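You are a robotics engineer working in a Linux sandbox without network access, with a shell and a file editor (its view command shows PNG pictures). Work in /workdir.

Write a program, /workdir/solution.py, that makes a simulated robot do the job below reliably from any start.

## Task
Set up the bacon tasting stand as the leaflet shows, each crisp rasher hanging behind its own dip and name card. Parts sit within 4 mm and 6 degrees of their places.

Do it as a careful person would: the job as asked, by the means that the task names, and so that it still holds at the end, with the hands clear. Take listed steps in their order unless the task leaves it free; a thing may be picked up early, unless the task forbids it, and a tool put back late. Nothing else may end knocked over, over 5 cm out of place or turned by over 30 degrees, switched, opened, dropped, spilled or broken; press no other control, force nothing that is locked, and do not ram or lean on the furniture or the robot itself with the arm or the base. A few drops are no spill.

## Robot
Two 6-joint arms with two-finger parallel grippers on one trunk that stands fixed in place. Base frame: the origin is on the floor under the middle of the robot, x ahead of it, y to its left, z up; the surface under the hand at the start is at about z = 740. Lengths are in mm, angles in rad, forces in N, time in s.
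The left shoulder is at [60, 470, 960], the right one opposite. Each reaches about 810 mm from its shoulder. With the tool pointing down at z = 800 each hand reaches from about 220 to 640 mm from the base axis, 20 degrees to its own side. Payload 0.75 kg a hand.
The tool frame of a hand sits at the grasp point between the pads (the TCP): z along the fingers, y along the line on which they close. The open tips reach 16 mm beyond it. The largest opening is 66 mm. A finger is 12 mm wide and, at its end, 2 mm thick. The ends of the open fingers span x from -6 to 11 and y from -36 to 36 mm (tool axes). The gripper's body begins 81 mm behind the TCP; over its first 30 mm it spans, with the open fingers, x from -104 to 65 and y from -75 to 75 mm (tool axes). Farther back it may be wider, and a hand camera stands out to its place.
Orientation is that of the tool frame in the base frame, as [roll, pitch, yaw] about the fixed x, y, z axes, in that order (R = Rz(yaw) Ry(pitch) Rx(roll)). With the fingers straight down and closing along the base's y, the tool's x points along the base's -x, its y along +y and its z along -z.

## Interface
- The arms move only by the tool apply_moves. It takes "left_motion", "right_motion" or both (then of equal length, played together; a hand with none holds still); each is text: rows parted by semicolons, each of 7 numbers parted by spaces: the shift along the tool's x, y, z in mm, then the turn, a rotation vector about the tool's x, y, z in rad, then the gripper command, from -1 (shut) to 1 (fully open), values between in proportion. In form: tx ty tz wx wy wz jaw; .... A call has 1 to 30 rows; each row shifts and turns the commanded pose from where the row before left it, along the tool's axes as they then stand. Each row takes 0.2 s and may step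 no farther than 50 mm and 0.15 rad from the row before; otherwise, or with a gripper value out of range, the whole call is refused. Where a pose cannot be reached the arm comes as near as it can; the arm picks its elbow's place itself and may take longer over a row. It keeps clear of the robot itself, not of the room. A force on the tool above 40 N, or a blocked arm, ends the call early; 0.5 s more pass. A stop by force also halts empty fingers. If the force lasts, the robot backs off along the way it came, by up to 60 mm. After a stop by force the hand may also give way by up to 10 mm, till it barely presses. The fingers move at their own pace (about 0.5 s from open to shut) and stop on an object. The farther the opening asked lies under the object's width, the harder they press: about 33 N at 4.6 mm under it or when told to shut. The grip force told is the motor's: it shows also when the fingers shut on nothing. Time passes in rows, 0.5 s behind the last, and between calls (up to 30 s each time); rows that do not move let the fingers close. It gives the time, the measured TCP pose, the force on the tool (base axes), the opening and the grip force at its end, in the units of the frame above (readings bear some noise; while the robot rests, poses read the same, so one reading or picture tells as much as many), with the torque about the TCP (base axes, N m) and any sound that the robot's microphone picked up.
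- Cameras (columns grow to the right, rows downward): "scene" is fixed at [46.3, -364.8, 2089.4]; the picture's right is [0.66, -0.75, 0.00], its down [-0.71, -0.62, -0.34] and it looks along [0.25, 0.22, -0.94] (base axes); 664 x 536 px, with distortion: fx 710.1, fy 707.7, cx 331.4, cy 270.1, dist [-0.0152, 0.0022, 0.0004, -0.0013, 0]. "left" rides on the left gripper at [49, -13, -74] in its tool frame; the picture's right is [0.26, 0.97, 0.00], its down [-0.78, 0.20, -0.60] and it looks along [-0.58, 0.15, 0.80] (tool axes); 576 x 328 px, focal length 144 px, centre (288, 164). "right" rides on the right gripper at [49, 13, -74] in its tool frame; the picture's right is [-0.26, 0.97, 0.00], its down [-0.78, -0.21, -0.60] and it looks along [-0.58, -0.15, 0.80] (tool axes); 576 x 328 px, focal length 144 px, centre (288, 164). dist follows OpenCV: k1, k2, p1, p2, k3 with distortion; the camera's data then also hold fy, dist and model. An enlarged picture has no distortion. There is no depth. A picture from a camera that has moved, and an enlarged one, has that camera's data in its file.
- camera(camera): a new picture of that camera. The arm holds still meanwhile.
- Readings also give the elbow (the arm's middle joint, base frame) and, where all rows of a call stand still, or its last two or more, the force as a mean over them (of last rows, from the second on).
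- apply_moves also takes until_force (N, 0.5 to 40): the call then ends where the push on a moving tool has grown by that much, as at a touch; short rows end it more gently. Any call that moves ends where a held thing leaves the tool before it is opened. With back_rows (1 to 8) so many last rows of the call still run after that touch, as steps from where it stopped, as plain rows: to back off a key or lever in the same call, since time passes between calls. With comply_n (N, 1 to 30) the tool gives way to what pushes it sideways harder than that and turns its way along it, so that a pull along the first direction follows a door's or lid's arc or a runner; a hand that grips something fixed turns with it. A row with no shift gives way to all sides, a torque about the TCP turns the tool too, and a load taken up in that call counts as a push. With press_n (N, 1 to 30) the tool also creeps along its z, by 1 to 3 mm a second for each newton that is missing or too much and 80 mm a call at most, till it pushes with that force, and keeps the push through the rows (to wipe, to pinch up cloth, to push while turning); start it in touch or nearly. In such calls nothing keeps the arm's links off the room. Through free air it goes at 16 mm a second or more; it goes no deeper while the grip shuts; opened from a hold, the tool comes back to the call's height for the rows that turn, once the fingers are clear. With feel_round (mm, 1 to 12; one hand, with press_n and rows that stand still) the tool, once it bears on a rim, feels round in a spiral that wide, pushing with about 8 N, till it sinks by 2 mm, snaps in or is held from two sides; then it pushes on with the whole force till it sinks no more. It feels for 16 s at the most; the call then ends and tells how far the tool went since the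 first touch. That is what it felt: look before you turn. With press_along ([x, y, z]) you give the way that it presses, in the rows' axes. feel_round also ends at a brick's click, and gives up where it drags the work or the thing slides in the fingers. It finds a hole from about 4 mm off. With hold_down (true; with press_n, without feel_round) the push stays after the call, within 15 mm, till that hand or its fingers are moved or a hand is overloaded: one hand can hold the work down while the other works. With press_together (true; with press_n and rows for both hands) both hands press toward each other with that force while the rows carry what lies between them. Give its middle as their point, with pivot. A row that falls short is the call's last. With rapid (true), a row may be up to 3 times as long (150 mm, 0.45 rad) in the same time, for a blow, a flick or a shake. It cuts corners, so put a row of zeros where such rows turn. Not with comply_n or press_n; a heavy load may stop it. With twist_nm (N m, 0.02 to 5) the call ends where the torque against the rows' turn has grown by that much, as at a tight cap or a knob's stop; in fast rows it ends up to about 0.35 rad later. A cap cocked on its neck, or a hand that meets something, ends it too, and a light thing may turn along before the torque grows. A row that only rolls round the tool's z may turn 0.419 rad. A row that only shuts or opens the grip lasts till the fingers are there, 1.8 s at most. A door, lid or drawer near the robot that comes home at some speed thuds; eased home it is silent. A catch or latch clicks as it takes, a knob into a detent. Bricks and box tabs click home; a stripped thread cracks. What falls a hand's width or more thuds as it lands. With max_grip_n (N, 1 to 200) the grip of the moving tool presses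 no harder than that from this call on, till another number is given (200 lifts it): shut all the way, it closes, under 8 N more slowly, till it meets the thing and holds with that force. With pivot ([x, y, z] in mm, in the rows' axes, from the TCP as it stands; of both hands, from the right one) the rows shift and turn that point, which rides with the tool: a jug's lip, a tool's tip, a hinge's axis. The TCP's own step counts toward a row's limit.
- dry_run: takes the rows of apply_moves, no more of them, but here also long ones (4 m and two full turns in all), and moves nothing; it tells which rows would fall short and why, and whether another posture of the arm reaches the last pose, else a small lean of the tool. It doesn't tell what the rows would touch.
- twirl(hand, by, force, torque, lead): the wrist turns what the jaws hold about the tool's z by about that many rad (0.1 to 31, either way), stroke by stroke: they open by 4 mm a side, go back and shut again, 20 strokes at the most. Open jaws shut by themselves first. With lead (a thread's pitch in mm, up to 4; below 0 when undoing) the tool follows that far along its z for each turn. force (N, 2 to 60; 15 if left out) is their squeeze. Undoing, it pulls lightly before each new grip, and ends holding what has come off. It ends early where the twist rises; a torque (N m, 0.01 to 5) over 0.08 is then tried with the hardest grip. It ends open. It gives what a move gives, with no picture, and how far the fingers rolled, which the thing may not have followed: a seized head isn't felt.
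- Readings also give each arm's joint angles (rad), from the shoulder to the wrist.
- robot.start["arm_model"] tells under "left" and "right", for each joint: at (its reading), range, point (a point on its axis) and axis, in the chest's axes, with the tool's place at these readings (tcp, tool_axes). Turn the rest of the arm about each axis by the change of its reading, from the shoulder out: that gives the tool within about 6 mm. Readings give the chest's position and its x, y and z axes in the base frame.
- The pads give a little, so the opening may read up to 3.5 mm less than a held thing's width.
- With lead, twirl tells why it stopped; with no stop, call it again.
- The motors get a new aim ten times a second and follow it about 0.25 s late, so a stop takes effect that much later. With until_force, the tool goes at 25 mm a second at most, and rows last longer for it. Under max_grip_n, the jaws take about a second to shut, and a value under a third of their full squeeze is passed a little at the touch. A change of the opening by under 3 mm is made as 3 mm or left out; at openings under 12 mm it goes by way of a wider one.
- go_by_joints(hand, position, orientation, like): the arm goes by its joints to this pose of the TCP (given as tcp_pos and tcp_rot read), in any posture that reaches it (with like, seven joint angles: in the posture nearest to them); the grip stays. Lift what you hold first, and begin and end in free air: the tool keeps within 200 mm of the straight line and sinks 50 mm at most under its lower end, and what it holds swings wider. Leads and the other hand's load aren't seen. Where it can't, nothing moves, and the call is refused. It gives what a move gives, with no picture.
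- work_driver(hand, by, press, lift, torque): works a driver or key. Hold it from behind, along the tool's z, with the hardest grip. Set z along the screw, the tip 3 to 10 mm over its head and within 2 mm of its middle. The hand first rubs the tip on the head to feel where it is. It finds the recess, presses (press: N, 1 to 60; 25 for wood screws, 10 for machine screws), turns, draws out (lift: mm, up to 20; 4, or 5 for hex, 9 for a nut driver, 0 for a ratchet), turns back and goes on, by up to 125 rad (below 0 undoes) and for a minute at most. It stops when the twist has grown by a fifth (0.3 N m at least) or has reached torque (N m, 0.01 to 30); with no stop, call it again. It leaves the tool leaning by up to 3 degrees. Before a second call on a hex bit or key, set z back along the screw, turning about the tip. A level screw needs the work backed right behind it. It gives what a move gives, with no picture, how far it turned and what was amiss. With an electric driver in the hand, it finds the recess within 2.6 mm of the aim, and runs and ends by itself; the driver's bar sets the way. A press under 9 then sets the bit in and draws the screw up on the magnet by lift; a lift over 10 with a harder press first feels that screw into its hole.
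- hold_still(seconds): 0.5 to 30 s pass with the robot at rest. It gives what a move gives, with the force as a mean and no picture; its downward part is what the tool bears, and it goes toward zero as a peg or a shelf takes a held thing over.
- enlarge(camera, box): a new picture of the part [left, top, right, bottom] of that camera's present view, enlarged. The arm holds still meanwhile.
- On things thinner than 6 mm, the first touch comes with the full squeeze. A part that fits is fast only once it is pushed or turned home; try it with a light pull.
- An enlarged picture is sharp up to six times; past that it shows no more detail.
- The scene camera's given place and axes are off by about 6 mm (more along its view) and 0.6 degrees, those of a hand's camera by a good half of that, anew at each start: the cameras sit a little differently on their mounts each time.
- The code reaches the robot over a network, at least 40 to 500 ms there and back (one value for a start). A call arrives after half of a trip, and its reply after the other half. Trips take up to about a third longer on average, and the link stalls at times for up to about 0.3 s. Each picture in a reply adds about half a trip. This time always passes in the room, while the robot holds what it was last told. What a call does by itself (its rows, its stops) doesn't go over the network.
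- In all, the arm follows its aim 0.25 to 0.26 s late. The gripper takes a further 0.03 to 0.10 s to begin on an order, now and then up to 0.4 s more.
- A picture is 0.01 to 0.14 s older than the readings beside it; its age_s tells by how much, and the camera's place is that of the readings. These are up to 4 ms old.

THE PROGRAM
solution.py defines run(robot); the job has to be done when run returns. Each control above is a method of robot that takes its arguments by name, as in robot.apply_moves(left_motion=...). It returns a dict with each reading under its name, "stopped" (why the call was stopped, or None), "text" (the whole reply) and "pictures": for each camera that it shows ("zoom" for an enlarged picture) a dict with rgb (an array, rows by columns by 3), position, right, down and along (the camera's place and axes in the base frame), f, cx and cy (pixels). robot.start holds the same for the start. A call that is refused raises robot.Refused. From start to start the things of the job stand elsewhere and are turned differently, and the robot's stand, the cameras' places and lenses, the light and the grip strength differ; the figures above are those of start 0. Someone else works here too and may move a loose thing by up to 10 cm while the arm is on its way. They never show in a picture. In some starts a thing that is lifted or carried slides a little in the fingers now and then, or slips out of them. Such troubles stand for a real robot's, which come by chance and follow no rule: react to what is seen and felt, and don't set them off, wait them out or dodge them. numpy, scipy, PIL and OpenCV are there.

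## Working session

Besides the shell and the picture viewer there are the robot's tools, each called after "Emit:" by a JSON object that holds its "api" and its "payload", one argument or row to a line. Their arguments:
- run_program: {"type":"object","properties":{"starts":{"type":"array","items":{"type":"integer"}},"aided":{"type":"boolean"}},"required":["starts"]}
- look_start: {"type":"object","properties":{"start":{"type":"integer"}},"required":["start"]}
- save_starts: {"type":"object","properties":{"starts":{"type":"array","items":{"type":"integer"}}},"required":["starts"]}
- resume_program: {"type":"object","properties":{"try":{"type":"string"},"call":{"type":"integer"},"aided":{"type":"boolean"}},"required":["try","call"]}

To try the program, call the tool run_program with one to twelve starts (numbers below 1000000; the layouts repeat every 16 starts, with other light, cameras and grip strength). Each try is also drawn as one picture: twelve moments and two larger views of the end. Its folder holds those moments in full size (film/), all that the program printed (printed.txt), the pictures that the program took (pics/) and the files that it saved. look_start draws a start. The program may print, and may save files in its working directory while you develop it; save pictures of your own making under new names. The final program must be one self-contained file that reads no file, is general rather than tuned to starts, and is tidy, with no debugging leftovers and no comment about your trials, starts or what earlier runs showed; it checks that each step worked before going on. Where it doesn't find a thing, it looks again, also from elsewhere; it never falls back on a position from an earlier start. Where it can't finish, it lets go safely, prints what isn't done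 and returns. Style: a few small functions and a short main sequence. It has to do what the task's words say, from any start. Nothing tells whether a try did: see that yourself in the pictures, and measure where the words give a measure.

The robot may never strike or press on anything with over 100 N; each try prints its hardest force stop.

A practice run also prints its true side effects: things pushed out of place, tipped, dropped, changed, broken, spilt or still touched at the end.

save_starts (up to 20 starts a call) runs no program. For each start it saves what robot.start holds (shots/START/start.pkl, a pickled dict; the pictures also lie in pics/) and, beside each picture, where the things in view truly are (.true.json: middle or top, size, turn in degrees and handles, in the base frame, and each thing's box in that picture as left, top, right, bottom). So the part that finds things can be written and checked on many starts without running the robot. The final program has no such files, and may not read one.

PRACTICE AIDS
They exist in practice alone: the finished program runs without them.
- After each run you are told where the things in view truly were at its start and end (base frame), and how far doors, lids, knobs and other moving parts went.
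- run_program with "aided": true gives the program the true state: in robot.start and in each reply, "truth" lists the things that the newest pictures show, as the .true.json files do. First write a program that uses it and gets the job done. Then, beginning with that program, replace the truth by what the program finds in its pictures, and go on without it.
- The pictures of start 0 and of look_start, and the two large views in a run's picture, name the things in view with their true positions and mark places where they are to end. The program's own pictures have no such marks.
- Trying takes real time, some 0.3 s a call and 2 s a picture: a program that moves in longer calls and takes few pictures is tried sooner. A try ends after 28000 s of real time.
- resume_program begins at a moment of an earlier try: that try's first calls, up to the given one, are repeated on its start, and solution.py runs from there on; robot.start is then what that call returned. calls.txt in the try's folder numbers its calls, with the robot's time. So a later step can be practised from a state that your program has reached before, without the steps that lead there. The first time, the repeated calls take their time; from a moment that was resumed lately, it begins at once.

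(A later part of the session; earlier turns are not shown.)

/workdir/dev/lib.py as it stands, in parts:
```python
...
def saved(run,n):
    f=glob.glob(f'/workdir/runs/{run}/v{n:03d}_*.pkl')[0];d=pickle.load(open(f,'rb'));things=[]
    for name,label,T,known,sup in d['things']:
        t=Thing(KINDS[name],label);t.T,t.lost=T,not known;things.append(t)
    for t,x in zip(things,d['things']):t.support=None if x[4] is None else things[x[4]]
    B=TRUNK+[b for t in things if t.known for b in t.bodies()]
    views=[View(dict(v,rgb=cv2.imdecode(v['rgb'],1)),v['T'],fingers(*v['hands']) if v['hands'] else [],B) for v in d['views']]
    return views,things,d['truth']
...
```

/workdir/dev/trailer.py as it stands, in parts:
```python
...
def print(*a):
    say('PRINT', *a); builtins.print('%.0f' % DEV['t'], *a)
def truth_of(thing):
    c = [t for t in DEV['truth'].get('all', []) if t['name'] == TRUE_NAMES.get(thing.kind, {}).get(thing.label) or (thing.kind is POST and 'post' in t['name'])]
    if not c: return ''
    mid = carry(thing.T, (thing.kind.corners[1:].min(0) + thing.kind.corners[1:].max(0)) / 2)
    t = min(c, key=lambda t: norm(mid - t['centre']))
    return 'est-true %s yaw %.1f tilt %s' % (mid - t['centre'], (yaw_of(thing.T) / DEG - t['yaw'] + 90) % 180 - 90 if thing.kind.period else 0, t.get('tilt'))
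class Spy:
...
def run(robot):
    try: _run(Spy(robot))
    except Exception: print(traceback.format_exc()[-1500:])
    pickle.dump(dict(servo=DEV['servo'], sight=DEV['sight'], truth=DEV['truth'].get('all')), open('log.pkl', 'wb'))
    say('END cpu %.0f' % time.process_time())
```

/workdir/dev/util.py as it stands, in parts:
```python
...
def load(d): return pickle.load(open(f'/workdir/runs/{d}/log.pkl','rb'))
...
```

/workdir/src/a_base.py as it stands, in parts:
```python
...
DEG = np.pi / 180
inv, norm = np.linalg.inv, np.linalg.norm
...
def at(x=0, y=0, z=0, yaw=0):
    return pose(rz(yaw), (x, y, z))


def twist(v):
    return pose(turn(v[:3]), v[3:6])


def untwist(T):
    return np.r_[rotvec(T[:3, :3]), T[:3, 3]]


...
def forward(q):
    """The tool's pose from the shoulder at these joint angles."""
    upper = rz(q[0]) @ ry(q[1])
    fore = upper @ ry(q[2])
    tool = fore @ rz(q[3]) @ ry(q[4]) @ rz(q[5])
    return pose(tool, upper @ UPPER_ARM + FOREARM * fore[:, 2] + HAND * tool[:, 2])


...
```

Emit:
{"api": "run_program", "payload": {
  "starts": [0,5,1,10,8,3],
  "aided": true
}}

```text
start 0: the program ran to its end; ended at 1020 s after 430 calls; force stops 1, the hardest at 40 N; side effects: none; picture: runs/020_start0/film.png
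truly, at the start (base frame, mm): walnut tasting stand middle [418.0, -85.0, 758.0], turned -86.0 degrees; brass post middle [254.0, 251.0, 829.0], turned -85.0 degrees; brass post middle [258.0, 198.0, 829.0], turned -85.0 degrees; bacon rail middle [256.0, -50.0, 747.0], turned 96.0 degrees; crisp maple rasher middle [397.0, -377.0, 815.0], turned 7.0 degrees; mustard cup middle [435.0, 298.0, 758.0], turned 74.0 degrees; maple name card middle [481.0, 194.0, 774.0], turned -82.0 degrees; crisp pepper rasher middle [274.0, -391.0, 815.0], turned 7.0 degrees; barbecue sauce cup middle [358.0, 374.0, 758.0], turned -95.0 degrees; pepper name card middle [386.0, 180.0, 774.0], turned -82.0 degrees; crisp chilli rasher middle [458.0, -370.0, 815.0], turned 7.0 degrees; ketchup cup middle [333.0, 298.0, 758.0], turned 80.0 degrees; chilli name card middle [434.0, 187.0, 774.0], turned -82.0 degrees; crisp herb rasher middle [335.0, -384.0, 815.0], turned 7.0 degrees; herb dip cup middle [528.0, 303.0, 758.0], turned -90.0 degrees; herb name card middle [339.0, 173.0, 774.0], turned -82.0 degrees
truly, at the end (base frame, mm): walnut tasting stand middle [405.0, -99.0, 758.0], turned -80.0 degrees; brass post middle [254.0, 251.0, 829.0], turned -85.0 degrees; brass post middle [258.0, 198.0, 829.0], turned -85.0 degrees; bacon rail middle [256.0, -50.0, 747.0], turned 96.0 degrees; crisp maple rasher middle [397.0, -377.0, 815.0], turned 7.0 degrees; mustard cup middle [373.0, 18.0, 766.0], turned 69.0 degrees; maple name card middle [479.0, 199.0, 774.0], turned -77.0 degrees; crisp pepper rasher middle [274.0, -391.0, 815.0], turned 7.0 degrees; barbecue sauce cup middle [387.0, -61.0, 766.0], turned -175.0 degrees; pepper name card middle [327.0, -70.0, 775.0],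 turned -76.0 degrees; crisp chilli rasher middle [458.0, -370.0, 815.0], turned 7.0 degrees; ketchup cup middle [401.0, -139.0, 766.0], turned 120.0 degrees; chilli name card middle [344.0, -150.0, 784.0], turned -80.0 degrees; crisp herb rasher middle [335.0, -384.0, 815.0], turned 7.0 degrees; herb dip cup middle [416.0, -219.0, 766.0], turned -125.0 degrees; herb name card middle [343.0, 23.0, 784.0], turned -82.0 degrees
628 the right arm was stopped: stopped in row 4 (right hand): the force on the tool passed its limit at 40 N (the readings are from after the stop); the commanded pose is now the measured one
631 the stand is not where it was
907 the pepper card is not where it was
1019 no hand can bring the maple card to its place
1019 Traceback (most recent call last):
  File "solution.py", line 1211, in do_step
    bring(world, part)
    ~~~~~^^^^^^^^^^^^^
  File "solution.py", line 1181, in bring
    source, target = Planner(world, part).first_leg()
                     ~~~~~~~~~~~~~~~~~~~~~~~~~~~~~~^^
  File "solution.py", line 1081, in first_leg
    raise Trouble('no hand can bring %s to its place' % part)
<run_path>.Trouble: no hand can bring the maple card to its place

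During handling of the above exception, another exception occurred:

Traceback (most recent call last):
  File "solution.py", line 1351, in run
    try: _run(Spy(robot))
         ~~~~^^^^^^^^^^^^
  File "solution.py", line 1231, in run
    do_step(world, step)
    ~~~~~~~^^^^^^^^^^^^^
  File "solution.py", line 1364, in do_step
    if step[0].kind in (CUP,CARD):_do(w,step)
                                  ~~~^^^^^^^^
  File "solution.py", line 1215, in do_step
    let_go(world)
    ~~~~~~^^^^^^^
  File "solution.py", line 1360, in let_go
    if DEV['troubles']>2:raise RuntimeError('enough')
                         ^^^^^^^^^^^^^^^^^^^^^^^^^^^^
RuntimeError: enough

start 5: the program ran to its end; ended at 807 s after 325 calls; force stops 0; side effects: none; picture: runs/020_start5/film.png
truly, at the start (base frame, mm): walnut tasting stand middle [465.0, -71.0, 758.0], turned -86.0 degrees; brass post middle [271.0, 188.0, 829.0], turned -108.0 degrees; brass post middle [254.0, 136.0, 829.0], turned -108.0 degrees; bacon rail middle [257.0, -144.0, 747.0], turned -88.0 degrees; crisp maple rasher middle [436.0, -437.0, 815.0], turned -9.0 degrees; mustard cup middle [456.0, 317.0, 758.0], turned 114.0 degrees; maple name card middle [488.0, 200.0, 774.0], turned -85.0 degrees; crisp pepper rasher middle [313.0, -417.0, 815.0], turned -9.0 degrees; barbecue sauce cup middle [659.0, 304.0, 758.0], turned -157.0 degrees; pepper name card middle [392.0, 191.0, 774.0], turned -85.0 degrees; crisp chilli rasher middle [497.0, -447.0, 815.0], turned -9.0 degrees; ketchup cup middle [340.0, 294.0, 758.0], turned -67.0 degrees; chilli name card middle [440.0, 196.0, 774.0], turned -85.0 degrees; crisp herb rasher middle [375.0, -427.0, 815.0], turned -9.0 degrees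; herb dip cup middle [581.0, 260.0, 758.0], turned 108.0 degrees; herb name card middle [344.0, 186.0, 774.0], turned -85.0 degrees
truly, at the end (base frame, mm): walnut tasting stand middle [465.0, -71.0, 758.0], turned -86.0 degrees; brass post middle [271.0, 188.0, 829.0], turned -108.0 degrees; brass post middle [254.0, 136.0, 829.0], turned -108.0 degrees; bacon rail middle [257.0, -144.0, 747.0], turned -88.0 degrees; crisp maple rasher middle [436.0, -437.0, 815.0], turned -9.0 degrees; mustard cup middle [445.0, 48.0, 766.0], turned 90.0 degrees; maple name card middle [491.0, 197.0, 774.0], turned -86.0 degrees; crisp pepper rasher middle [313.0, -417.0, 815.0], turned -9.0 degrees; barbecue sauce cup middle [450.0, -33.0, 766.0], turned 179.0 degrees; pepper name card middle [357.0, -56.0, 745.0], turned -86.0 degrees; crisp chilli rasher middle [497.0, -447.0, 815.0], turned -9.0 degrees; ketchup cup middle [455.0, -111.0, 766.0], turned -32.0 degrees; chilli name card middle [441.0, 194.0, 774.0], turned -86.0 degrees; crisp herb rasher middle [375.0, -427.0, 815.0], turned -9.0 degrees; herb dip cup middle [463.0, -191.0, 766.0], turned 38.0 degrees; herb name card middle [419.0, -185.0, 771.0], turned -85.0 degrees
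697 the herb card is not where it was
726 the card holder is not where it was
806 the stand is not where it was
806 py", line 1305, in g
    r = f(*a, **k); return r
  File "solution.py", line 1173, in put
    inspect(world, arm, part)
    ~~~~~~~^^^^^^^^^^^^^^^^^^
  File "solution.py", line 1305, in g
    r = f(*a, **k); return r
  File "solution.py", line 1109, in inspect
    refit(world, close_views(world, arm, part, part.T), part, part.T[:3, 3])
    ~~~~~^^^^^^^^^^^^^^^^^^^^^^^^^^^^^^^^^^^^^^^^^^^^^^^^^^^^^^^^^^^^^^^^^^^
  File "solution.py", line 1305, in g
    r = f(*a, **k); return r
  File "solution.py", line 1096, in refit
    refit(world, views, thing.support, near)
    ~~~~~^^^^^^^^^^^^^^^^^^^^^^^^^^^^^^^^^^^
  File "solution.py", line 1305, in g
    r = f(*a, **k); return r
  File "solution.py", line 1103, in refit
    raise Trouble('%s is not where it was' % thing)
<run_path>.Trouble: the stand is not where it was

During handling of the above exception, another exception occurred:

Traceback (most recent call last):
  File "solution.py", line 1351, in run
    try: _run(Spy(robot))
         ~~~~^^^^^^^^^^^^
  File "solution.py", line 1231, in run
    do_step(world, step)
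    ~~~~~~~^^^^^^^^^^^^^
  File "solution.py", line 1364, in do_step
    if step[0].kind in (CUP,CARD):_do(w,step)
                                  ~~~^^^^^^^^
  File "solution.py", line 1215, in do_step
    let_go(world)
    ~~~~~~^^^^^^^
  File "solution.py", line 1360, in let_go
    if DEV['troubles']>2:raise RuntimeError('enough')
                         ^^^^^^^^^^^^^^^^^^^^^^^^^^^^
RuntimeError: enough

start 1: the program ran to its end; ended at 1025 s after 405 calls; force stops 1, the hardest at 40 N; side effects: tb rail on the floor; picture: runs/020_start1/film.png
truly, at the start (base frame, mm): walnut tasting stand middle [489.0, -79.0, 758.0], turned -97.0 degrees; brass post middle [336.0, 186.0, 829.0], turned -86.0 degrees; brass post middle [340.0, 132.0, 829.0], turned -86.0 degrees; bacon rail middle [306.0, -127.0, 747.0], turned 84.0 degrees; crisp maple rasher middle [555.0, -399.0, 815.0], turned -5.0 degrees; mustard cup middle [702.0, 236.0, 758.0], turned 108.0 degrees; maple name card middle [567.0, 221.0, 774.0], turned -85.0 degrees; crisp pepper rasher middle [431.0, -388.0, 815.0], turned -5.0 degrees; barbecue sauce cup middle [345.0, 274.0, 758.0], turned 21.0 degrees; pepper name card middle [471.0, 213.0, 774.0], turned -85.0 degrees; crisp chilli rasher middle [616.0, -405.0, 815.0], turned -5.0 degrees; ketchup cup middle [423.0, 333.0, 758.0], turned 53.0 degrees; chilli name card middle [519.0, 217.0, 774.0], turned -85.0 degrees; crisp herb rasher middle [493.0, -393.0, 815.0], turned -5.0 degrees; herb dip cup middle [692.0, 363.0, 758.0], turned -118.0 degrees; herb name card middle [423.0, 209.0, 774.0], turned -85.0 degrees
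truly, at the end (base frame, mm): walnut tasting stand middle [315.0, -200.0, 758.0], turned -84.0 degrees; brass post middle [336.0, 186.0, 829.0], turned -86.0 degrees; brass post middle [340.0, 132.0, 829.0], turned -86.0 degrees; crisp maple rasher middle [553.0, -415.0, 815.0], turned 3.0 degrees; mustard cup middle [291.0, -82.0, 766.0], turned 126.0 degrees; maple name card middle [567.0, 220.0, 774.0], turned -86.0 degrees; crisp pepper rasher middle [431.0, -421.0, 815.0], turned 3.0 degrees; barbecue sauce cup middle [300.0, -161.0, 766.0], turned 71.0 degrees; pepper name card middle [278.0, -238.0, 778.0], turned -92.0 degrees; crisp chilli rasher middle [614.0, -411.0, 815.0], turned 3.0 degrees; ketchup cup middle [309.0, -241.0, 766.0], turned 87.0 degrees; chilli name card middle [250.0, -248.0, 784.0], turned -84.0 degrees; crisp herb rasher middle [492.0, -418.0, 815.0], turned 3.0 degrees; herb dip cup middle [317.0, -320.0, 766.0], turned -115.0 degrees; herb name card middle [258.0, -332.0, 788.0], turned -85.0 degrees; cured pork belly piece middle [394.0, 618.0, 763.0], turned 0.0 degrees
417 the chilli cup is not where it was
937 the stand is not where it was
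969 the right arm was stopped: stopped in row 6 (right hand): the force on the tool passed its limit at 40 N (the readings are from after the stop); the commanded pose is now the measured one
1024 no hand can bring the maple card to its place
1024 Traceback (most recent call last):
  File "solution.py", line 1211, in do_step
    bring(world, part)
    ~~~~~^^^^^^^^^^^^^
  File "solution.py", line 1181, in bring
    source, target = Planner(world, part).first_leg()
                     ~~~~~~~~~~~~~~~~~~~~~~~~~~~~~~^^
  File "solution.py", line 1081, in first_leg
    raise Trouble('no hand can bring %s to its place' % part)
<run_path>.Trouble: no hand can bring the maple card to its place

During handling of the above exception, another exception occurred:

Traceback (most recent call last):
  File "solution.py", line 1351, in run
    try: _run(Spy(robot))
         ~~~~^^^^^^^^^^^^
  File "solution.py", line 1231, in run
    do_step(world, step)
    ~~~~~~~^^^^^^^^^^^^^
  File "solution.py", line 1364, in do_step
    if step[0].kind in (CUP,CARD):_do(w,step)
                                  ~~~^^^^^^^^
  File "solution.py", line 1215, in do_step
    let_go(world)
    ~~~~~~^^^^^^^
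  File "solution.py", line 1360, in let_go
    if DEV['troubles']>2:raise RuntimeError('enough')
                         ^^^^^^^^^^^^^^^^^^^^^^^^^^^^
RuntimeError: enough

start 10: the program ran to its end; ended at 846 s after 425 calls; force stops 0; side effects: none; picture: runs/020_start10/film.png
truly, at the start (base frame, mm): walnut tasting stand middle [488.0, -69.0, 758.0], turned -88.0 degrees; brass post middle [362.0, 243.0, 829.0], turned -83.0 degrees; brass post middle [368.0, 189.0, 829.0], turned -83.0 degrees; bacon rail middle [336.0, -130.0, 747.0], turned -88.0 degrees; crisp maple rasher middle [611.0, -419.0, 815.0], turned -8.0 degrees; mustard cup middle [452.0, 319.0, 758.0], turned -40.0 degrees; maple name card middle [599.0, 178.0, 774.0], turned -92.0 degrees; crisp pepper rasher middle [488.0, -401.0, 815.0], turned -8.0 degrees; barbecue sauce cup middle [656.0, -136.0, 758.0], turned -6.0 degrees; pepper name card middle [503.0, 182.0, 774.0], turned -92.0 degrees; crisp chilli rasher middle [672.0, -428.0, 815.0], turned -8.0 degrees; ketchup cup middle [561.0, 288.0, 758.0], turned 43.0 degrees; chilli name card middle [551.0, 180.0, 774.0], turned -92.0 degrees; crisp herb rasher middle [549.0, -410.0, 815.0], turned -8.0 degrees; herb dip cup middle [663.0, 250.0, 758.0], turned -15.0 degrees; herb name card middle [455.0, 184.0, 774.0], turned -92.0 degrees
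truly, at the end (base frame, mm): walnut tasting stand middle [488.0, -69.0, 758.0], turned -88.0 degrees; brass post middle [362.0, 243.0, 829.0], turned -83.0 degrees; bacon rail middle [336.0, -130.0, 747.0], turned -88.0 degrees; crisp maple rasher middle [611.0, -419.0, 815.0], turned -8.0 degrees; mustard cup middle [473.0, 51.0, 766.0], turned -68.0 degrees; maple name card middle [416.0, 48.0, 775.0], turned -88.0 degrees; crisp pepper rasher middle [488.0, -401.0, 815.0], turned -8.0 degrees; barbecue sauce cup middle [475.0, -30.0, 766.0], turned -5.0 degrees; pepper name card middle [421.0, -35.0, 788.0], turned -88.0 degrees; crisp chilli rasher middle [672.0, -428.0, 815.0], turned -8.0 degrees; ketchup cup middle [478.0, -109.0, 766.0], turned 58.0 degrees; chilli name card middle [550.0, 181.0, 774.0], turned -92.0 degrees; crisp herb rasher middle [549.0, -410.0, 815.0], turned -8.0 degrees; herb dip cup middle [481.0, -190.0, 766.0], turned -87.0 degrees; herb name card middle [426.0, -196.0, 775.0], turned -87.0 degrees; post block middle [365.0, 216.0, 755.0], turned -83.0 degrees
641 the herb card is not where it was
686 no hand can bring the chilli card to its place
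846 the maple card is not where it was
846 .py", line 1211, in do_step
    bring(world, part)
    ~~~~~^^^^^^^^^^^^^
  File "solution.py", line 1182, in bring
    take(world, part, source)
    ~~~~^^^^^^^^^^^^^^^^^^^^^
  File "solution.py", line 1305, in g
    r = f(*a, **k); return r
  File "solution.py", line 1126, in take
    inspect(world, arm, part)
    ~~~~~~~^^^^^^^^^^^^^^^^^^
  File "solution.py", line 1305, in g
    r = f(*a, **k); return r
  File "solution.py", line 1109, in inspect
    refit(world, close_views(world, arm, part, part.T), part, part.T[:3, 3])
    ~~~~~^^^^^^^^^^^^^^^^^^^^^^^^^^^^^^^^^^^^^^^^^^^^^^^^^^^^^^^^^^^^^^^^^^^
  File "solution.py", line 1305, in g
    r = f(*a, **k); return r
  File "solution.py", line 1103, in refit
    raise Trouble('%s is not where it was' % thing)
<run_path>.Trouble: the maple card is not where it was

During handling of the above exception, another exception occurred:

Traceback (most recent call last):
  File "solution.py", line 1351, in run
    try: _run(Spy(robot))
         ~~~~^^^^^^^^^^^^
  File "solution.py", line 1231, in run
    do_step(world, step)
    ~~~~~~~^^^^^^^^^^^^^
  File "solution.py", line 1364, in do_step
    if step[0].kind in (CUP,CARD):_do(w,step)
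                                  ~~~^^^^^^^^
  File "solution.py", line 1215, in do_step
    let_go(world)
    ~~~~~~^^^^^^^
  File "solution.py", line 1360, in let_go
    if DEV['troubles']>2:raise RuntimeError('enough')
                         ^^^^^^^^^^^^^^^^^^^^^^^^^^^^
RuntimeError: enough

start 8: the program ran to its end; ended at 894 s after 370 calls; force stops 0; side effects: tb maple card is still touched; picture: runs/020_start8/film.png
truly, at the start (base frame, mm): walnut tasting stand middle [523.0, -165.0, 758.0], turned 105.0 degrees; brass post middle [308.0, 160.0, 829.0], turned -86.0 degrees; brass post middle [311.0, 106.0, 829.0], turned -86.0 degrees; bacon rail middle [309.0, -210.0, 747.0], turned -78.0 degrees; crisp maple rasher middle [545.0, -489.0, 815.0], turned -5.0 degrees; mustard cup middle [482.0, 290.0, 758.0], turned 129.0 degrees; maple name card middle [543.0, 125.0, 774.0], turned -93.0 degrees; crisp pepper rasher middle [422.0, -478.0, 815.0], turned -5.0 degrees; barbecue sauce cup middle [654.0, 101.0, 758.0], turned 157.0 degrees; pepper name card middle [447.0, 130.0, 774.0], turned -93.0 degrees; crisp chilli rasher middle [607.0, -495.0, 815.0], turned -5.0 degrees; ketchup cup middle [336.0, 262.0, 758.0], turned 88.0 degrees; chilli name card middle [495.0, 128.0, 774.0], turned -93.0 degrees; crisp herb rasher middle [484.0, -484.0, 815.0], turned -5.0 degrees; herb dip cup middle [722.0, 253.0, 758.0], turned 95.0 degrees; herb name card middle [400.0, 132.0, 774.0], turned -93.0 degrees
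truly, at the end (base frame, mm): walnut tasting stand middle [523.0, -165.0, 758.0], turned 105.0 degrees; brass post middle [302.0, 157.0, 830.0], turned -95.0 degrees; brass post middle [311.0, 106.0, 829.0], turned -87.0 degrees; bacon rail middle [309.0, -210.0, 747.0], turned -78.0 degrees; crisp maple rasher middle [545.0, -489.0, 815.0], turned -5.0 degrees; mustard cup middle [567.0, -277.0, 766.0], turned 78.0 degrees; maple name card middle [720.0, 304.0, 1154.0], turned 14.0 degrees; crisp pepper rasher middle [422.0, -478.0, 815.0], turned -5.0 degrees; barbecue sauce cup middle [546.0, -200.0, 766.0], turned 172.0 degrees; pepper name card middle [450.0, 132.0, 774.0], turned -94.0 degrees; crisp chilli rasher middle [607.0, -495.0, 815.0], turned -5.0 degrees; ketchup cup middle [526.0, -123.0, 766.0], turned 21.0 degrees; chilli name card middle [495.0, 128.0, 774.0], turned -94.0 degrees; crisp herb rasher middle [484.0, -484.0, 815.0], turned -5.0 degrees; herb dip cup middle [504.0, -45.0, 766.0], turned 80.0 degrees; herb name card middle [399.0, 134.0, 774.0], turned -93.0 degrees
326 the maple cup is not where it was
370 the left arm was stopped: stopped in row 9 (left hand): the held thing left the tool; the commanded pose is now the measured one
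374 the chilli cup is not in the fingers
893 the stand is not where it was
893  (most recent call last):
  File "solution.py", line 1211, in do_step
    bring(world, part)
    ~~~~~^^^^^^^^^^^^^
  File "solution.py", line 1185, in bring
    put(world, part, target)
    ~~~^^^^^^^^^^^^^^^^^^^^^
  File "solution.py", line 1305, in g
    r = f(*a, **k); return r
  File "solution.py", line 1163, in put
    if insert(world, stance):
       ~~~~~~^^^^^^^^^^^^^^^
  File "solution.py", line 1305, in g
    r = f(*a, **k); return r
  File "solution.py", line 1149, in insert
    refit(world, views, stance.support, stance.place[:3, 3])
    ~~~~~^^^^^^^^^^^^^^^^^^^^^^^^^^^^^^^^^^^^^^^^^^^^^^^^^^^
  File "solution.py", line 1305, in g
    r = f(*a, **k); return r
  File "solution.py", line 1103, in refit
    raise Trouble('%s is not where it was' % thing)
<run_path>.Trouble: the stand is not where it was

During handling of the above exception, another exception occurred:

Traceback (most recent call last):
  File "solution.py", line 1351, in run
    try: _run(Spy(robot))
         ~~~~^^^^^^^^^^^^
  File "solution.py", line 1231, in run
    do_step(world, step)
    ~~~~~~~^^^^^^^^^^^^^
  File "solution.py", line 1364, in do_step
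    if step[0].kind in (CUP,CARD):_do(w,step)
                                  ~~~^^^^^^^^
  File "solution.py", line 1215, in do_step
    let_go(world)
    ~~~~~~^^^^^^^
  File "solution.py", line 1360, in let_go
    if DEV['troubles']>2:raise RuntimeError('enough')
                         ^^^^^^^^^^^^^^^^^^^^^^^^^^^^
RuntimeError: enough

start 3: the program ran to its end; ended at 1087 s after 458 calls; force stops 0; side effects: none; picture: runs/020_start3/film.png
truly, at the start (base frame, mm): walnut tasting stand middle [377.0, -136.0, 758.0], turned -96.0 degrees; brass post middle [286.0, 224.0, 829.0], turned -115.0 degrees; brass post middle [263.0, 175.0, 829.0], turned -115.0 degrees; bacon rail middle [576.0, -76.0, 747.0], turned -86.0 degrees; crisp maple rasher middle [521.0, -411.0, 815.0], turned -1.0 degrees; mustard cup middle [716.0, 153.0, 758.0], turned 60.0 degrees; maple name card middle [509.0, 134.0, 774.0], turned -92.0 degrees; crisp pepper rasher middle [397.0, -409.0, 815.0], turned -1.0 degrees; barbecue sauce cup middle [622.0, 203.0, 758.0], turned 35.0 degrees; pepper name card middle [413.0, 138.0, 774.0], turned -92.0 degrees; crisp chilli rasher middle [583.0, -412.0, 815.0], turned -1.0 degrees; ketchup cup middle [320.0, 304.0, 758.0], turned 126.0 degrees; chilli name card middle [461.0, 136.0, 774.0], turned -92.0 degrees; crisp herb rasher middle [459.0, -410.0, 815.0], turned -1.0 degrees; herb dip cup middle [471.0, 276.0, 758.0], turned -103.0 degrees; herb name card middle [365.0, 140.0, 774.0], turned -92.0 degrees
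truly, at the end (base frame, mm): walnut tasting stand middle [377.0, -136.0, 758.0], turned -96.0 degrees; brass post middle [286.0, 224.0, 829.0], turned -115.0 degrees; brass post middle [263.0, 175.0, 829.0], turned -115.0 degrees; bacon rail middle [576.0, -76.0, 747.0], turned -86.0 degrees; crisp maple rasher middle [521.0, -411.0, 815.0], turned -1.0 degrees; mustard cup middle [380.0, -16.0, 766.0], turned -38.0 degrees; maple name card middle [323.0, -10.0, 784.0], turned -96.0 degrees; crisp pepper rasher middle [397.0, -409.0, 815.0], turned -1.0 degrees; barbecue sauce cup middle [369.0, -94.0, 766.0], turned 12.0 degrees; pepper name card middle [314.0, -90.0, 788.0], turned -95.0 degrees; crisp chilli rasher middle [583.0, -412.0, 815.0], turned -1.0 degrees; ketchup cup middle [361.0, -174.0, 766.0], turned 64.0 degrees; chilli name card middle [305.0, -167.0, 788.0], turned -96.0 degrees; crisp herb rasher middle [459.0, -410.0, 815.0], turned -1.0 degrees; herb dip cup middle [353.0, -253.0, 766.0], turned -95.0 degrees; herb name card middle [297.0, -246.0, 788.0], turned -97.0 degrees
915 the pepper card does not go into its seat
1084 not done: the first post, the second post, the rail, the maple rasher, the pepper rasher, the chilli rasher, the herb rasher
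```

```bash
cd /workdir && sed -i "s/except Exception: print(traceback.format_exc()\[-1500:\])/except Exception as e: print(repr(e) if 'enough' in repr(e) else traceback.format_exc()[-700:])/" dev/trailer.py && grep -E " cal |CALIB" runs/020_start0/dev.txt | cut -c1-150; for k in 0 5 1 10 8 3; do echo == $k; grep CALIB runs/020_start$k/dev.txt | sed 's/array//g' | cut -c1-260; grep -A6 SURVEY runs/020_start$k/dev.txt | sed -n 9,14p | awk '{printf "%s ", $0} END {print ""}' | sed 's/yaw [-0-9.]* tilt 0//g; s/est-true//g; s/  */ /g'; grep "inspect the.*cup v" runs/020_start$k/dev.txt | sed 's/.*est-true//; s/yaw.*off/ off/' | awk '{printf "%s;", $0} END {print ""}' | sed 's/  */ /g; s/off \[[^]]*\] lean [0-9.]*//g'; done
```

```text
  20.4 #12   cal the stand 0.99 [-0.3  0.4 -1.2] [0.1 0.1 0. ] cam [  46.3 -364.8 2089.4] f [1409] v002_cal
  20.4 #13   cal the gripper 0.94 [  62.   766.1 1067.7] [ 127.1 -126.2    2.9] cam [  71.4  720.3 1146.9] f [314] v003_cal
  63.9 #18   cal the stand 0.86 [ 6.7 -8.9 -1.3] [ 2.6  1.7 -1.7] cam [ 182.6  192.  1029.2] f [370, 645] v004_cal
  70.8 #22   cal the stand 0.73 [ -9.  -14.5 -19.2] [-0.5  2.7  0.2] cam [412.1 276.1 920. ] f [359, 785] v005_cal
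  79.1 #26   cal the stand 0.79 [-2.3  0.5 -3.3] [ 0.7  0.8 -0.1] cam [ 408.8  148.4 1000.9] f [301, 392] v006_cal
  88.7 #31   cal the stand 0.66 [-1.8  1.6 -0.5] [ 0.7  0.3 -0. ] cam [ 54.6 118.2 946.4] f [483, 469] v007_cal
  95.5 #35   cal the stand 0.74 [-0.3 -0.7 -0.6] [ 0.2  0.1 -0.1] cam [258.9 -93.  908.1] f [287, 267] v008_cal
 106.2 #40   cal the stand 0.77 [-0.7 -0.2 -0.8] [0.1 0.3 0.1] cam [218.  131.2 998.2] f [357, 489] v009_cal
 111.6 #44   cal the stand 0.78 [-0.2 -0.6 -1.1] [ 0.2  0.1 -0.1] cam [187.9 -56.  948.7] f [378, 341] v010_cal
 119.8 #48   cal the stand 0.73 [ 0.1 -0.6  1.1] [0.3 0.2 0.1] cam [552.5 188.4 934.7] f [319, 776] v011_cal
 119.8 #49   cal the gripper 0.95 [  59.9 -769.4 1067.8] [-126.7 -125.6   -2.1] cam [  72.6 -723.  1144.9] f [316] v012_cal
 147.6 #56   cal the stand 0.92 [  8.4 -11.   -7.6] [-2.2 -1.2 -0.6] cam [ 368.9 -304.8 1068.9] f [564, 340] v013_cal
 158.2 #61   cal the stand 0.83 [ 3.2  1.  -1.5] [-0.1 -0.4 -0.2] cam [ 226.2 -225.4  926.5] f [365, 313] v014_cal
 165.5 #65   cal the stand 0.93 [-1.2  2.5  0.7] [ 0.4  0.3 -0.2] cam [370.  -85.  991.5] f [239, 294] v015_cal
 176.8 #70   cal the stand 0.63 [-2.3  1.1  1.5] [-0.2  0.3 -0.2] cam [ 567.7 -361.1  917.2] f [488, 321] v016_cal
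 183.8 #74   cal the stand 0.83 [-0.2  0.1  1.1] [-0. -0. -0.] cam [ 390.  -400.5  939.1] f [740, 360] v017_cal
 194.8 #79   cal the stand 0.79 [-0.5  0.1  0.1] [-0.2 -0.2 -0. ] cam [ 214.6 -187.8  994.6] f [295, 362] v018_cal
 205.8 #84   cal the stand 0.86 [ 0.8  0.6 -0. ] [-0.1 -0.3 -0. ] cam [415.7 -75.3 951.8] f [228, 157] v019_cal
 217.0 #89   cal the stand 0.83 [ 0.3 -0.2 -0.5] [-0.  -0.3 -0.1] cam [389.7 -17.5 903. ] f [144, 221] v020_cal
 217.0 #89 CALIBRATED (array([ 1.5, -0.4, -0.3, -4.1,  0.2,  1. ]), array([-0.4, -0.4,  0.1]), array([ 2.2,  1.8, -2.3])) (array([ 0.5,  0.2, -0.3, -0
== 0
 217.0 #89 CALIBRATED (([ 1.5, -0.4, -0.3, -4.1,  0.2,  1. ]), ([-0.4, -0.4,  0.1]), ([ 2.2,  1.8, -2.3])) (([ 0.5,  0.2, -0.3, -0.6, -2.3,  0.2]), ([ 0.1,  0.1, -0. ]), ([ 0.2, -0.4, -1.2])) est-true [8.5 1.7 0. ] yaw 0.9 tilt 0
 233.4 #96 SURVEY v021_survey lost [] the stand [8.5 1.7 0. ] the maple cup [ 6.2 2.2 -0.5] the pepper cup [ 5.3 1. -0.6] the chilli cup [ 6. 1. -0.6] the herb cup [ 6.8 2.4 -0.4] 
 [ 4.2 -1. 4.2] ; [ 4.6 -1.5 1.3] ; [ 8.2 0.5 -0.3] ; [9.7 2. 0.7] ; [ 4.2 -0.5 2.4] ; [ 5.9 -1.3 0.2] ; [ 2.8 -1.3 2.8] ; [ 5.8 -1.6 0.5] ; [ 3.7 -0.6 3.1] ; [ 5.1 -1.2 1.3] ;
== 5
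 239.4 #88 CALIBRATED (([ 0.7, -0.2,  0.1, -1.2, -1.1, -2. ]), ([-0.1, -1.1,  1.5]), ([ 1.3,  4.2, -0.1])) (([-1.7,  0. , -0.1,  1.6,  3.7,  0.7]), ([-0.5,  0.1, -0.1]), ([-2. ,  0.3, -1. ])) est-true [-4.2 -5.4  0. ] yaw -0.8 tilt 0
 255.9 #94 SURVEY v021_survey lost [] the stand [-4.3 -5.4 0.5] the maple cup [ 2.6 -3.9 -1.2] the pepper cup [ 3.4 -7.3 -1.7] the chilli cup [ 2.6 -1.9 -1.1] the herb cup [ 1.8 -6.7 -1.1] 
 [4.6 2.5 0.6] ; [5.8 2. 0.2] ; [-2.8 -1.6 0.4] ; [-6.6 -5.2 0.7] ; [ 4.9 2. -0.5] ; [6.8 2. 0.2] ; [5. 3. 0.5] ; [6.1 2.1 0.1] ; [3.9 2.6 0.2] ; [5.5 1.6 0.1] ;
== 1
 230.6 #86 CALIBRATED (([-0.6,  0.1, -0.2,  2.7,  1.9,  2.7]), ([ 0.4, -0.3,  0.1]), ([ 0. , -2. ,  6.5])) (([ 1.2,  0.1,  0.2, -3.3,  0.6,  2.2]), ([ 0. , -0.3, -0.1]), ([ 4.4, -2.2,  2.5])) est-true [-4.8  0.6  0. ] yaw 0.3 tilt 0
 247.2 #92 SURVEY v021_survey lost [] the stand [-4.9 0.6 0.4] the maple cup [-5.5 1.7 -0.9] the pepper cup [-6. 1. -0.8] the chilli cup [-6.1 0.7 -0.8] the herb cup [-6.4 1.4 -0.7] 
 [-4.3 5.9 2. ] ; [-2.1 4.7 0. ] ; [-5.8 0.7 1.9] ; [-4.2 0.9 -0.1] ; [78.9 5.7 -0.8] ; [-5.2 -1.3 -3.5] ; [-1.2 4.9 0.8] ; [-3.3 6.1 2.2] ; [-2.2 5.8 1. ] ; [-2.2 5.2 0.5] ; [-4.2 4.5 1.4] ; [-1. 5.2 0.5] ;
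== 10
 201.9 #90 CALIBRATED (([ 0.2,  0.1, -0. , -0.1,  0. , -2.4]), ([0.1, 0.2, 0.1]), ([0. , 1.1, 7.4])) (([ 1.4,  0.3,  0.1, -4.4, -0.2, -1. ]), ([-0. , -0.2,  0.3]), ([-1.8,  0.5, -0.6])) est-true [ 0.7 -0.9  0. ] yaw 0.2 tilt 0
 212.7 #96 SURVEY v021_survey lost [] the stand [ 0.7 -0.9 0.1] the maple cup [-0.2 -1.3 0. ] the pepper cup [ 1.2 -0.8 -1.1] the chilli cup [ 0.7 -1.3 -1.5] the herb cup [ 0.4 -1.1 -1. ] 
 [ 0.3 0.5 -0.3] ; [ 1.2 -0.6 1.7] ; [ 0.5 -1.5 0.9] ; [ 0.4 -2. -0.7] ; [ 0.3 0.5 -0. ] ; [ 1.3 -0. 1.1] ; [0.3 0.6 0.2] ; [0.7 0.4 0.6] ; [-0.6 -1.4 -0.8] ; [-0.3 -1. 0.6] ;
== 8
 221.3 #88 CALIBRATED (([ 0. , -0.4, -0.1, -1.8, -2. , -1.5]), ([ 0.2, -1.6,  1.9]), ([ 4.1,  3.9, -3.1])) (([-1.8, -0.1,  0.4,  2.6,  1.1,  0. ]), ([-0.1,  0.5, -0.1]), ([-1.9, -1.2, -1.5])) est-true [ 1.9 -5.9  0. ] yaw -1.1 tilt 0
 234.4 #94 SURVEY v021_survey lost [] the stand [ 1.9 -6. 0.1] the maple cup [ 8.5 -4.4 -0.8] the pepper cup [ 6.4 -7.2 -1.4] the chilli cup [ 8.5 -2.7 -0.5] the herb cup [ 8.5 -8.2 -1.1] 
 [ 7.7 -4.3 1.1] ; [ 5.2 -2.4 -0.9] ; [-34.8 69.6 -0.9] ; [ 8.1 -3.2 -0. ] ; [ 9.2 -7. 3.3] ; [ 5.7 -4.9 0.5] ; [ 7.4 -7.1 2.5] ; [ 5.5 -3.2 -0.8] ; [ 4.8 -2.5 0.4] ; [ 1.3 -6.7 0.3] ; [ 3.3 -3.1 0.4] ; [-0.9 -7.1 0.7] ; [ 8.1 -3.3 0.1] ; [ 4.8 -2.9 -1.4] ; [ 4.7 -2.3 0.5] ; [ 2. -6.3 0.4] ;
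== 3
 220.4 #88 CALIBRATED (([-1.1, -0. ,  0.5,  2.2, -2.1,  1.7]), ([0. , 0.2, 0. ]), ([-0.9, -2.2,  4.6])) (([ 1.1,  0.3, -0.1, -2.9, -1.5, -0.3]), ([-0.1, -0.3, -0.5]), ([ 2.6, -1.6,  0.8])) est-true [3.4 0.7 0. ] yaw -0.3 tilt 0
 236.6 #94 SURVEY v021_survey lost [] the stand [ 3.4 0.7 -0. ] the maple cup [ 3.1 0.3 -1.3] the pepper cup [ 3.8 0.8 -1.7] the chilli cup [ 3.3 0.4 -1.1] the herb cup [ 3.1 -0.2 -0.9] 
 [ 2. -2.1 -0.9] ; [-0.7 -0.8 0.8] ; [ 2.4 -0. 1.1] ; [3.6 0.2 0.3] ; [ 1.9 -0.8 -0.7] ; [-0.3 -0.3 0.8] ; [ 1.5 -0.1 1. ] ; [3.6 0.3 0. ] ; [ 1.3 -2.7 -1.2] ; [-0.6 -1.9 0.9] ; [-0. -3.8 -1.1] ; [-1.5 -0.3 0.6] ;
```

```bash
cd /workdir/dev && cat > cal7.py <<'E'
from lib import *
import sys
def data(run):
    d=pickle.load(open(f'../runs/{run}/log.pkl','rb'));t=[t for t in saved(run,1)[2] if 'stand' in t['name']][0]
    S=at(*t['centre'][:2],740,t['yaw']*DEG);out=[];arm=-1
    for name,share,M,info,arms,C in d['sight'][1:]:
        if name=='gripper':arm+=1
        out.append((name,arm,share,M,info,*arms[arm]))
    return S,out
SH=[at(60,470,960),at(60,-470,960)]
def solve(S,out,extra=False,use=lambda o:o[2]>.6,floor=(.1,.4)):
    per=[.03]*6+[.006]*3+[4]*3+([.02]*0 if not extra else extra)
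    doubt=np.r_[.02,15,15,per*2];n=len(per)
    def cam(x,o):
        p=x[3+n*o[1]:][:n];M=o[6]@twist(p[6:12])
        if o[0]=='gripper':return M
        return model(o[1],o[5]+p[:6],p[12:])@M
    def err(x,o):
        P=inv(cam(x,o))@(S@at(x[1],x[2],0,x[0]) if o[0]=='stand' else np.eye(4));return untwist(inv(o[3])@P)
    W=[inv(np.linalg.cholesky(inv(o[4]+1e-6*np.eye(6))+np.diag([floor[0]*DEG]*3+[floor[1]]*3)**2)) for o in out]
    r=least_squares(lambda x:np.concatenate([x/doubt]+[w@err(x,o) for o,w in zip(out,W) if use(o)]),0*doubt,x_scale=doubt,loss='soft_l1',f_scale=2)
    return r.x,[(err(r.x,o),w@err(r.x,o)) for o,w in zip(out,W)],r.cost,n
def model(a,q,p):return SH[a]@forward(q)
if __name__=='__main__':
  for run in sys.argv[1:]:
    S,out=data(run);x,E,c,n=solve(S,out)
    print(run,'cost %.0f'%c,x[0]/DEG,x[1:3])
    for a in(0,1):p=x[3+n*a:][:n];print('  ',p[:9]/DEG,p[9:12])
    for o,(e,w) in zip(out,E):print(o[0][:3],o[1],'%.2f'%o[2],e[:3]/DEG,e[3:],'chi %.1f'%norm(w),'sig',np.sqrt(np.diag(inv(o[4])))/([DEG]*3+[1]*3))
E
python cal7.py 020_start5 020_start0
```

```text
020_start5 cost 140 -0.8120931468775361 [ 5.1  -4.62]
   [-0.45 -0.17  0.12 -1.23 -1.13 -1.98 -0.06 -1.18  1.58] [ 1.66  4.27 -0.31]
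   [-1.68  0.03 -0.06  1.61  3.67  0.72 -0.54  0.07 -0.09] [-1.95  0.31 -1.06]
gri 0 0.62 [-2.55 -9.39 -0.97] [-0.74 -0.68  3.93] chi 27.4 sig [0.91 0.45 0.69 0.17 0.39 0.6 ]
sta 0 0.84 [0.41 0.1  0.03] [-0.15 -1.04  0.33] chi 3.9 sig [0.12 0.09 0.09 0.37 0.38 0.38]
sta 0 0.84 [-0.15  0.04  0.02] [-0.29  0.68  0.04] chi 2.0 sig [0.11 0.04 0.04 0.32 0.07 0.13]
sta 0 0.89 [-0.12  0.03 -0.07] [ 0.29 -0.02 -0.58] chi 1.7 sig [0.19 0.08 0.05 0.31 0.08 0.29]
sta 0 0.67 [-0.15  0.08  0.06] [-0.51 -0.82  1.08] chi 2.2 sig [0.11 0.07 0.15 0.39 0.69 0.34]
sta 0 0.71 [ 0.12 -0.12 -0.05] [-0.24  0.24 -0.12] chi 1.5 sig [0.12 0.06 0.08 0.1  0.19 0.15]
sta 0 0.54 [-0.32 -0.82 -0.68] [ 9.95  6.09 -5.85] chi 18.5 sig [0.13 0.07 0.07 0.62 0.26 0.4 ]
sta 0 0.68 [ 0.05  0.08 -0.06] [-0.36 -0.27 -0.04] chi 1.4 sig [0.13 0.08 0.1  0.12 0.24 0.21]
sta 0 0.73 [-0.09 -0.04 -0.02] [0.31 0.06 0.29] chi 1.3 sig [0.12 0.06 0.05 0.4  0.22 0.29]
gri 1 0.95 [-0.43 -0.24 -0.27] [-1.1  -0.56 -0.75] chi 3.6 sig [0.46 0.33 0.27 0.1  0.16 0.28]
sta 1 0.90 [0.05 0.15 0.03] [-0.28  0.22  0.15] chi 1.6 sig [0.13 0.07 0.05 0.2  0.14 0.27]
sta 1 0.78 [-0.08 -0.04 -0.13] [ 0.34  0.46 -0.81] chi 2.5 sig [0.1  0.09 0.11 0.12 0.23 0.18]
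sta 1 0.94 [ 0.01 -0.1   0.04] [ 0.35  0.51 -0.23] chi 1.8 sig [0.21 0.1  0.05 0.11 0.12 0.18]
sta 1 0.79 [0.09 0.1  0.04] [-0.34  0.11 -0.74] chi 1.8 sig [0.1  0.05 0.05 0.37 0.13 0.21]
sta 1 0.75 [0.43 0.16 0.09] [-0.81 -0.11  0.37] chi 3.6 sig [0.15 0.08 0.09 0.12 0.24 0.21]
sta 1 0.86 [-0.09  0.04  0.09] [ 1.09 -0.17 -0.31] chi 2.9 sig [0.2  0.11 0.06 0.13 0.09 0.25]
sta 1 0.71 [-0.27 -3.64 -1.59] [ 2.13 -6.24 12.95] chi 9.7 sig [0.4  0.41 0.2  1.59 0.89 2.1 ]
sta 1 0.70 [0.14 0.08 0.05] [ 0.36  0.07 -0.09] chi 1.5 sig [0.09 0.06 0.07 0.1  0.2  0.14]
020_start0 cost 61 0.8670546107148188 [-1.11  8.56]
   [ 1.91 -0.41 -0.23 -4.13  0.19  1.02 -0.46 -0.42  0.05] [ 2.49  1.84 -2.57]
   [ 0.49  0.23 -0.3  -0.6  -2.35  0.24  0.09  0.07 -0.02] [ 0.15 -0.41 -1.16]
gri 0 0.94 [ 0.34 -0.13  0.22] [-0.61 -0.06 -0.77] chi 2.4 sig [0.46 0.34 0.25 0.1  0.15 0.29]
sta 0 0.86 [ 0.08 -0.09 -0.  ] [-0.38  0.29 -0.16] chi 1.5 sig [0.12 0.08 0.08 0.39 0.32 0.38]
sta 0 0.73 [-0.31 -0.3  -0.13] [ 0.39 -0.3  -0.45] chi 3.7 sig [0.12 0.04 0.04 0.36 0.08 0.16]
sta 0 0.79 [-0.31 -0.11 -0.2 ] [-0.19 -0.33 -0.62] chi 2.8 sig [0.19 0.08 0.05 0.28 0.09 0.28]
sta 0 0.66 [-0.57 -0.09  0.1 ] [-0.22 -0.64  0.09] chi 4.0 sig [0.11 0.08 0.14 0.38 0.61 0.33]
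sta 0 0.74 [-0.31 -0.09  0.03] [ 0.1   0.22 -0.02] chi 2.3 sig [0.11 0.06 0.07 0.1  0.15 0.14]
sta 0 0.77 [-0.15 -0.27 -0.08] [-0.18 -0.36  0.55] chi 2.9 sig [0.13 0.08 0.07 0.39 0.31 0.39]
sta 0 0.78 [-0.29 -0.14  0.03] [-0.16 -0.55  0.95] chi 3.0 sig [0.1  0.09 0.11 0.18 0.43 0.35]
sta 0 0.73 [-0.3  -0.19 -0.09] [ 0.23  0.4  -0.83] chi 3.5 sig [0.11 0.06 0.06 0.35 0.24 0.27]
gri 1 0.95 [-0.84 -0.32 -0.46] [ 0.09 -0.03 -0.64] chi 2.2 sig [0.44 0.35 0.26 0.1  0.14 0.29]
sta 1 0.92 [0.   0.31 0.1 ] [-0.5  -0.04 -0.26] chi 2.7 sig [0.18 0.08 0.04 0.2  0.11 0.29]
sta 1 0.83 [-0.08  0.13 -0.06] [ 0.53  0.69 -0.43] chi 2.7 sig [0.1  0.06 0.06 0.12 0.22 0.17]
sta 1 0.93 [-0.25  0.02  0.12] [0.01 0.18 0.37] chi 1.8 sig [0.21 0.08 0.04 0.11 0.1  0.15]
sta 1 0.63 [ 0.16 -0.19  0.13] [ 1.25 -0.23 -0.23] chi 3.2 sig [0.14 0.07 0.06 0.45 0.23 0.29]
sta 1 0.83 [0.1  0.03 0.06] [-0.01  0.24 -0.56] chi 1.6 sig [0.11 0.05 0.04 0.27 0.08 0.16]
sta 1 0.79 [0.21 0.1  0.05] [ 0.23 -0.09 -0.28] chi 1.7 sig [0.14 0.08 0.08 0.12 0.22 0.2 ]
sta 1 0.86 [0.03 0.28 0.03] [-0.44 -0.48 -0.1 ] chi 2.3 sig [0.25 0.14 0.08 0.12 0.11 0.26]
sta 1 0.83 [0.04 0.21 0.06] [-0.11  0.04  0.28] chi 1.8 sig [0.17 0.07 0.06 0.2  0.13 0.28]
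```

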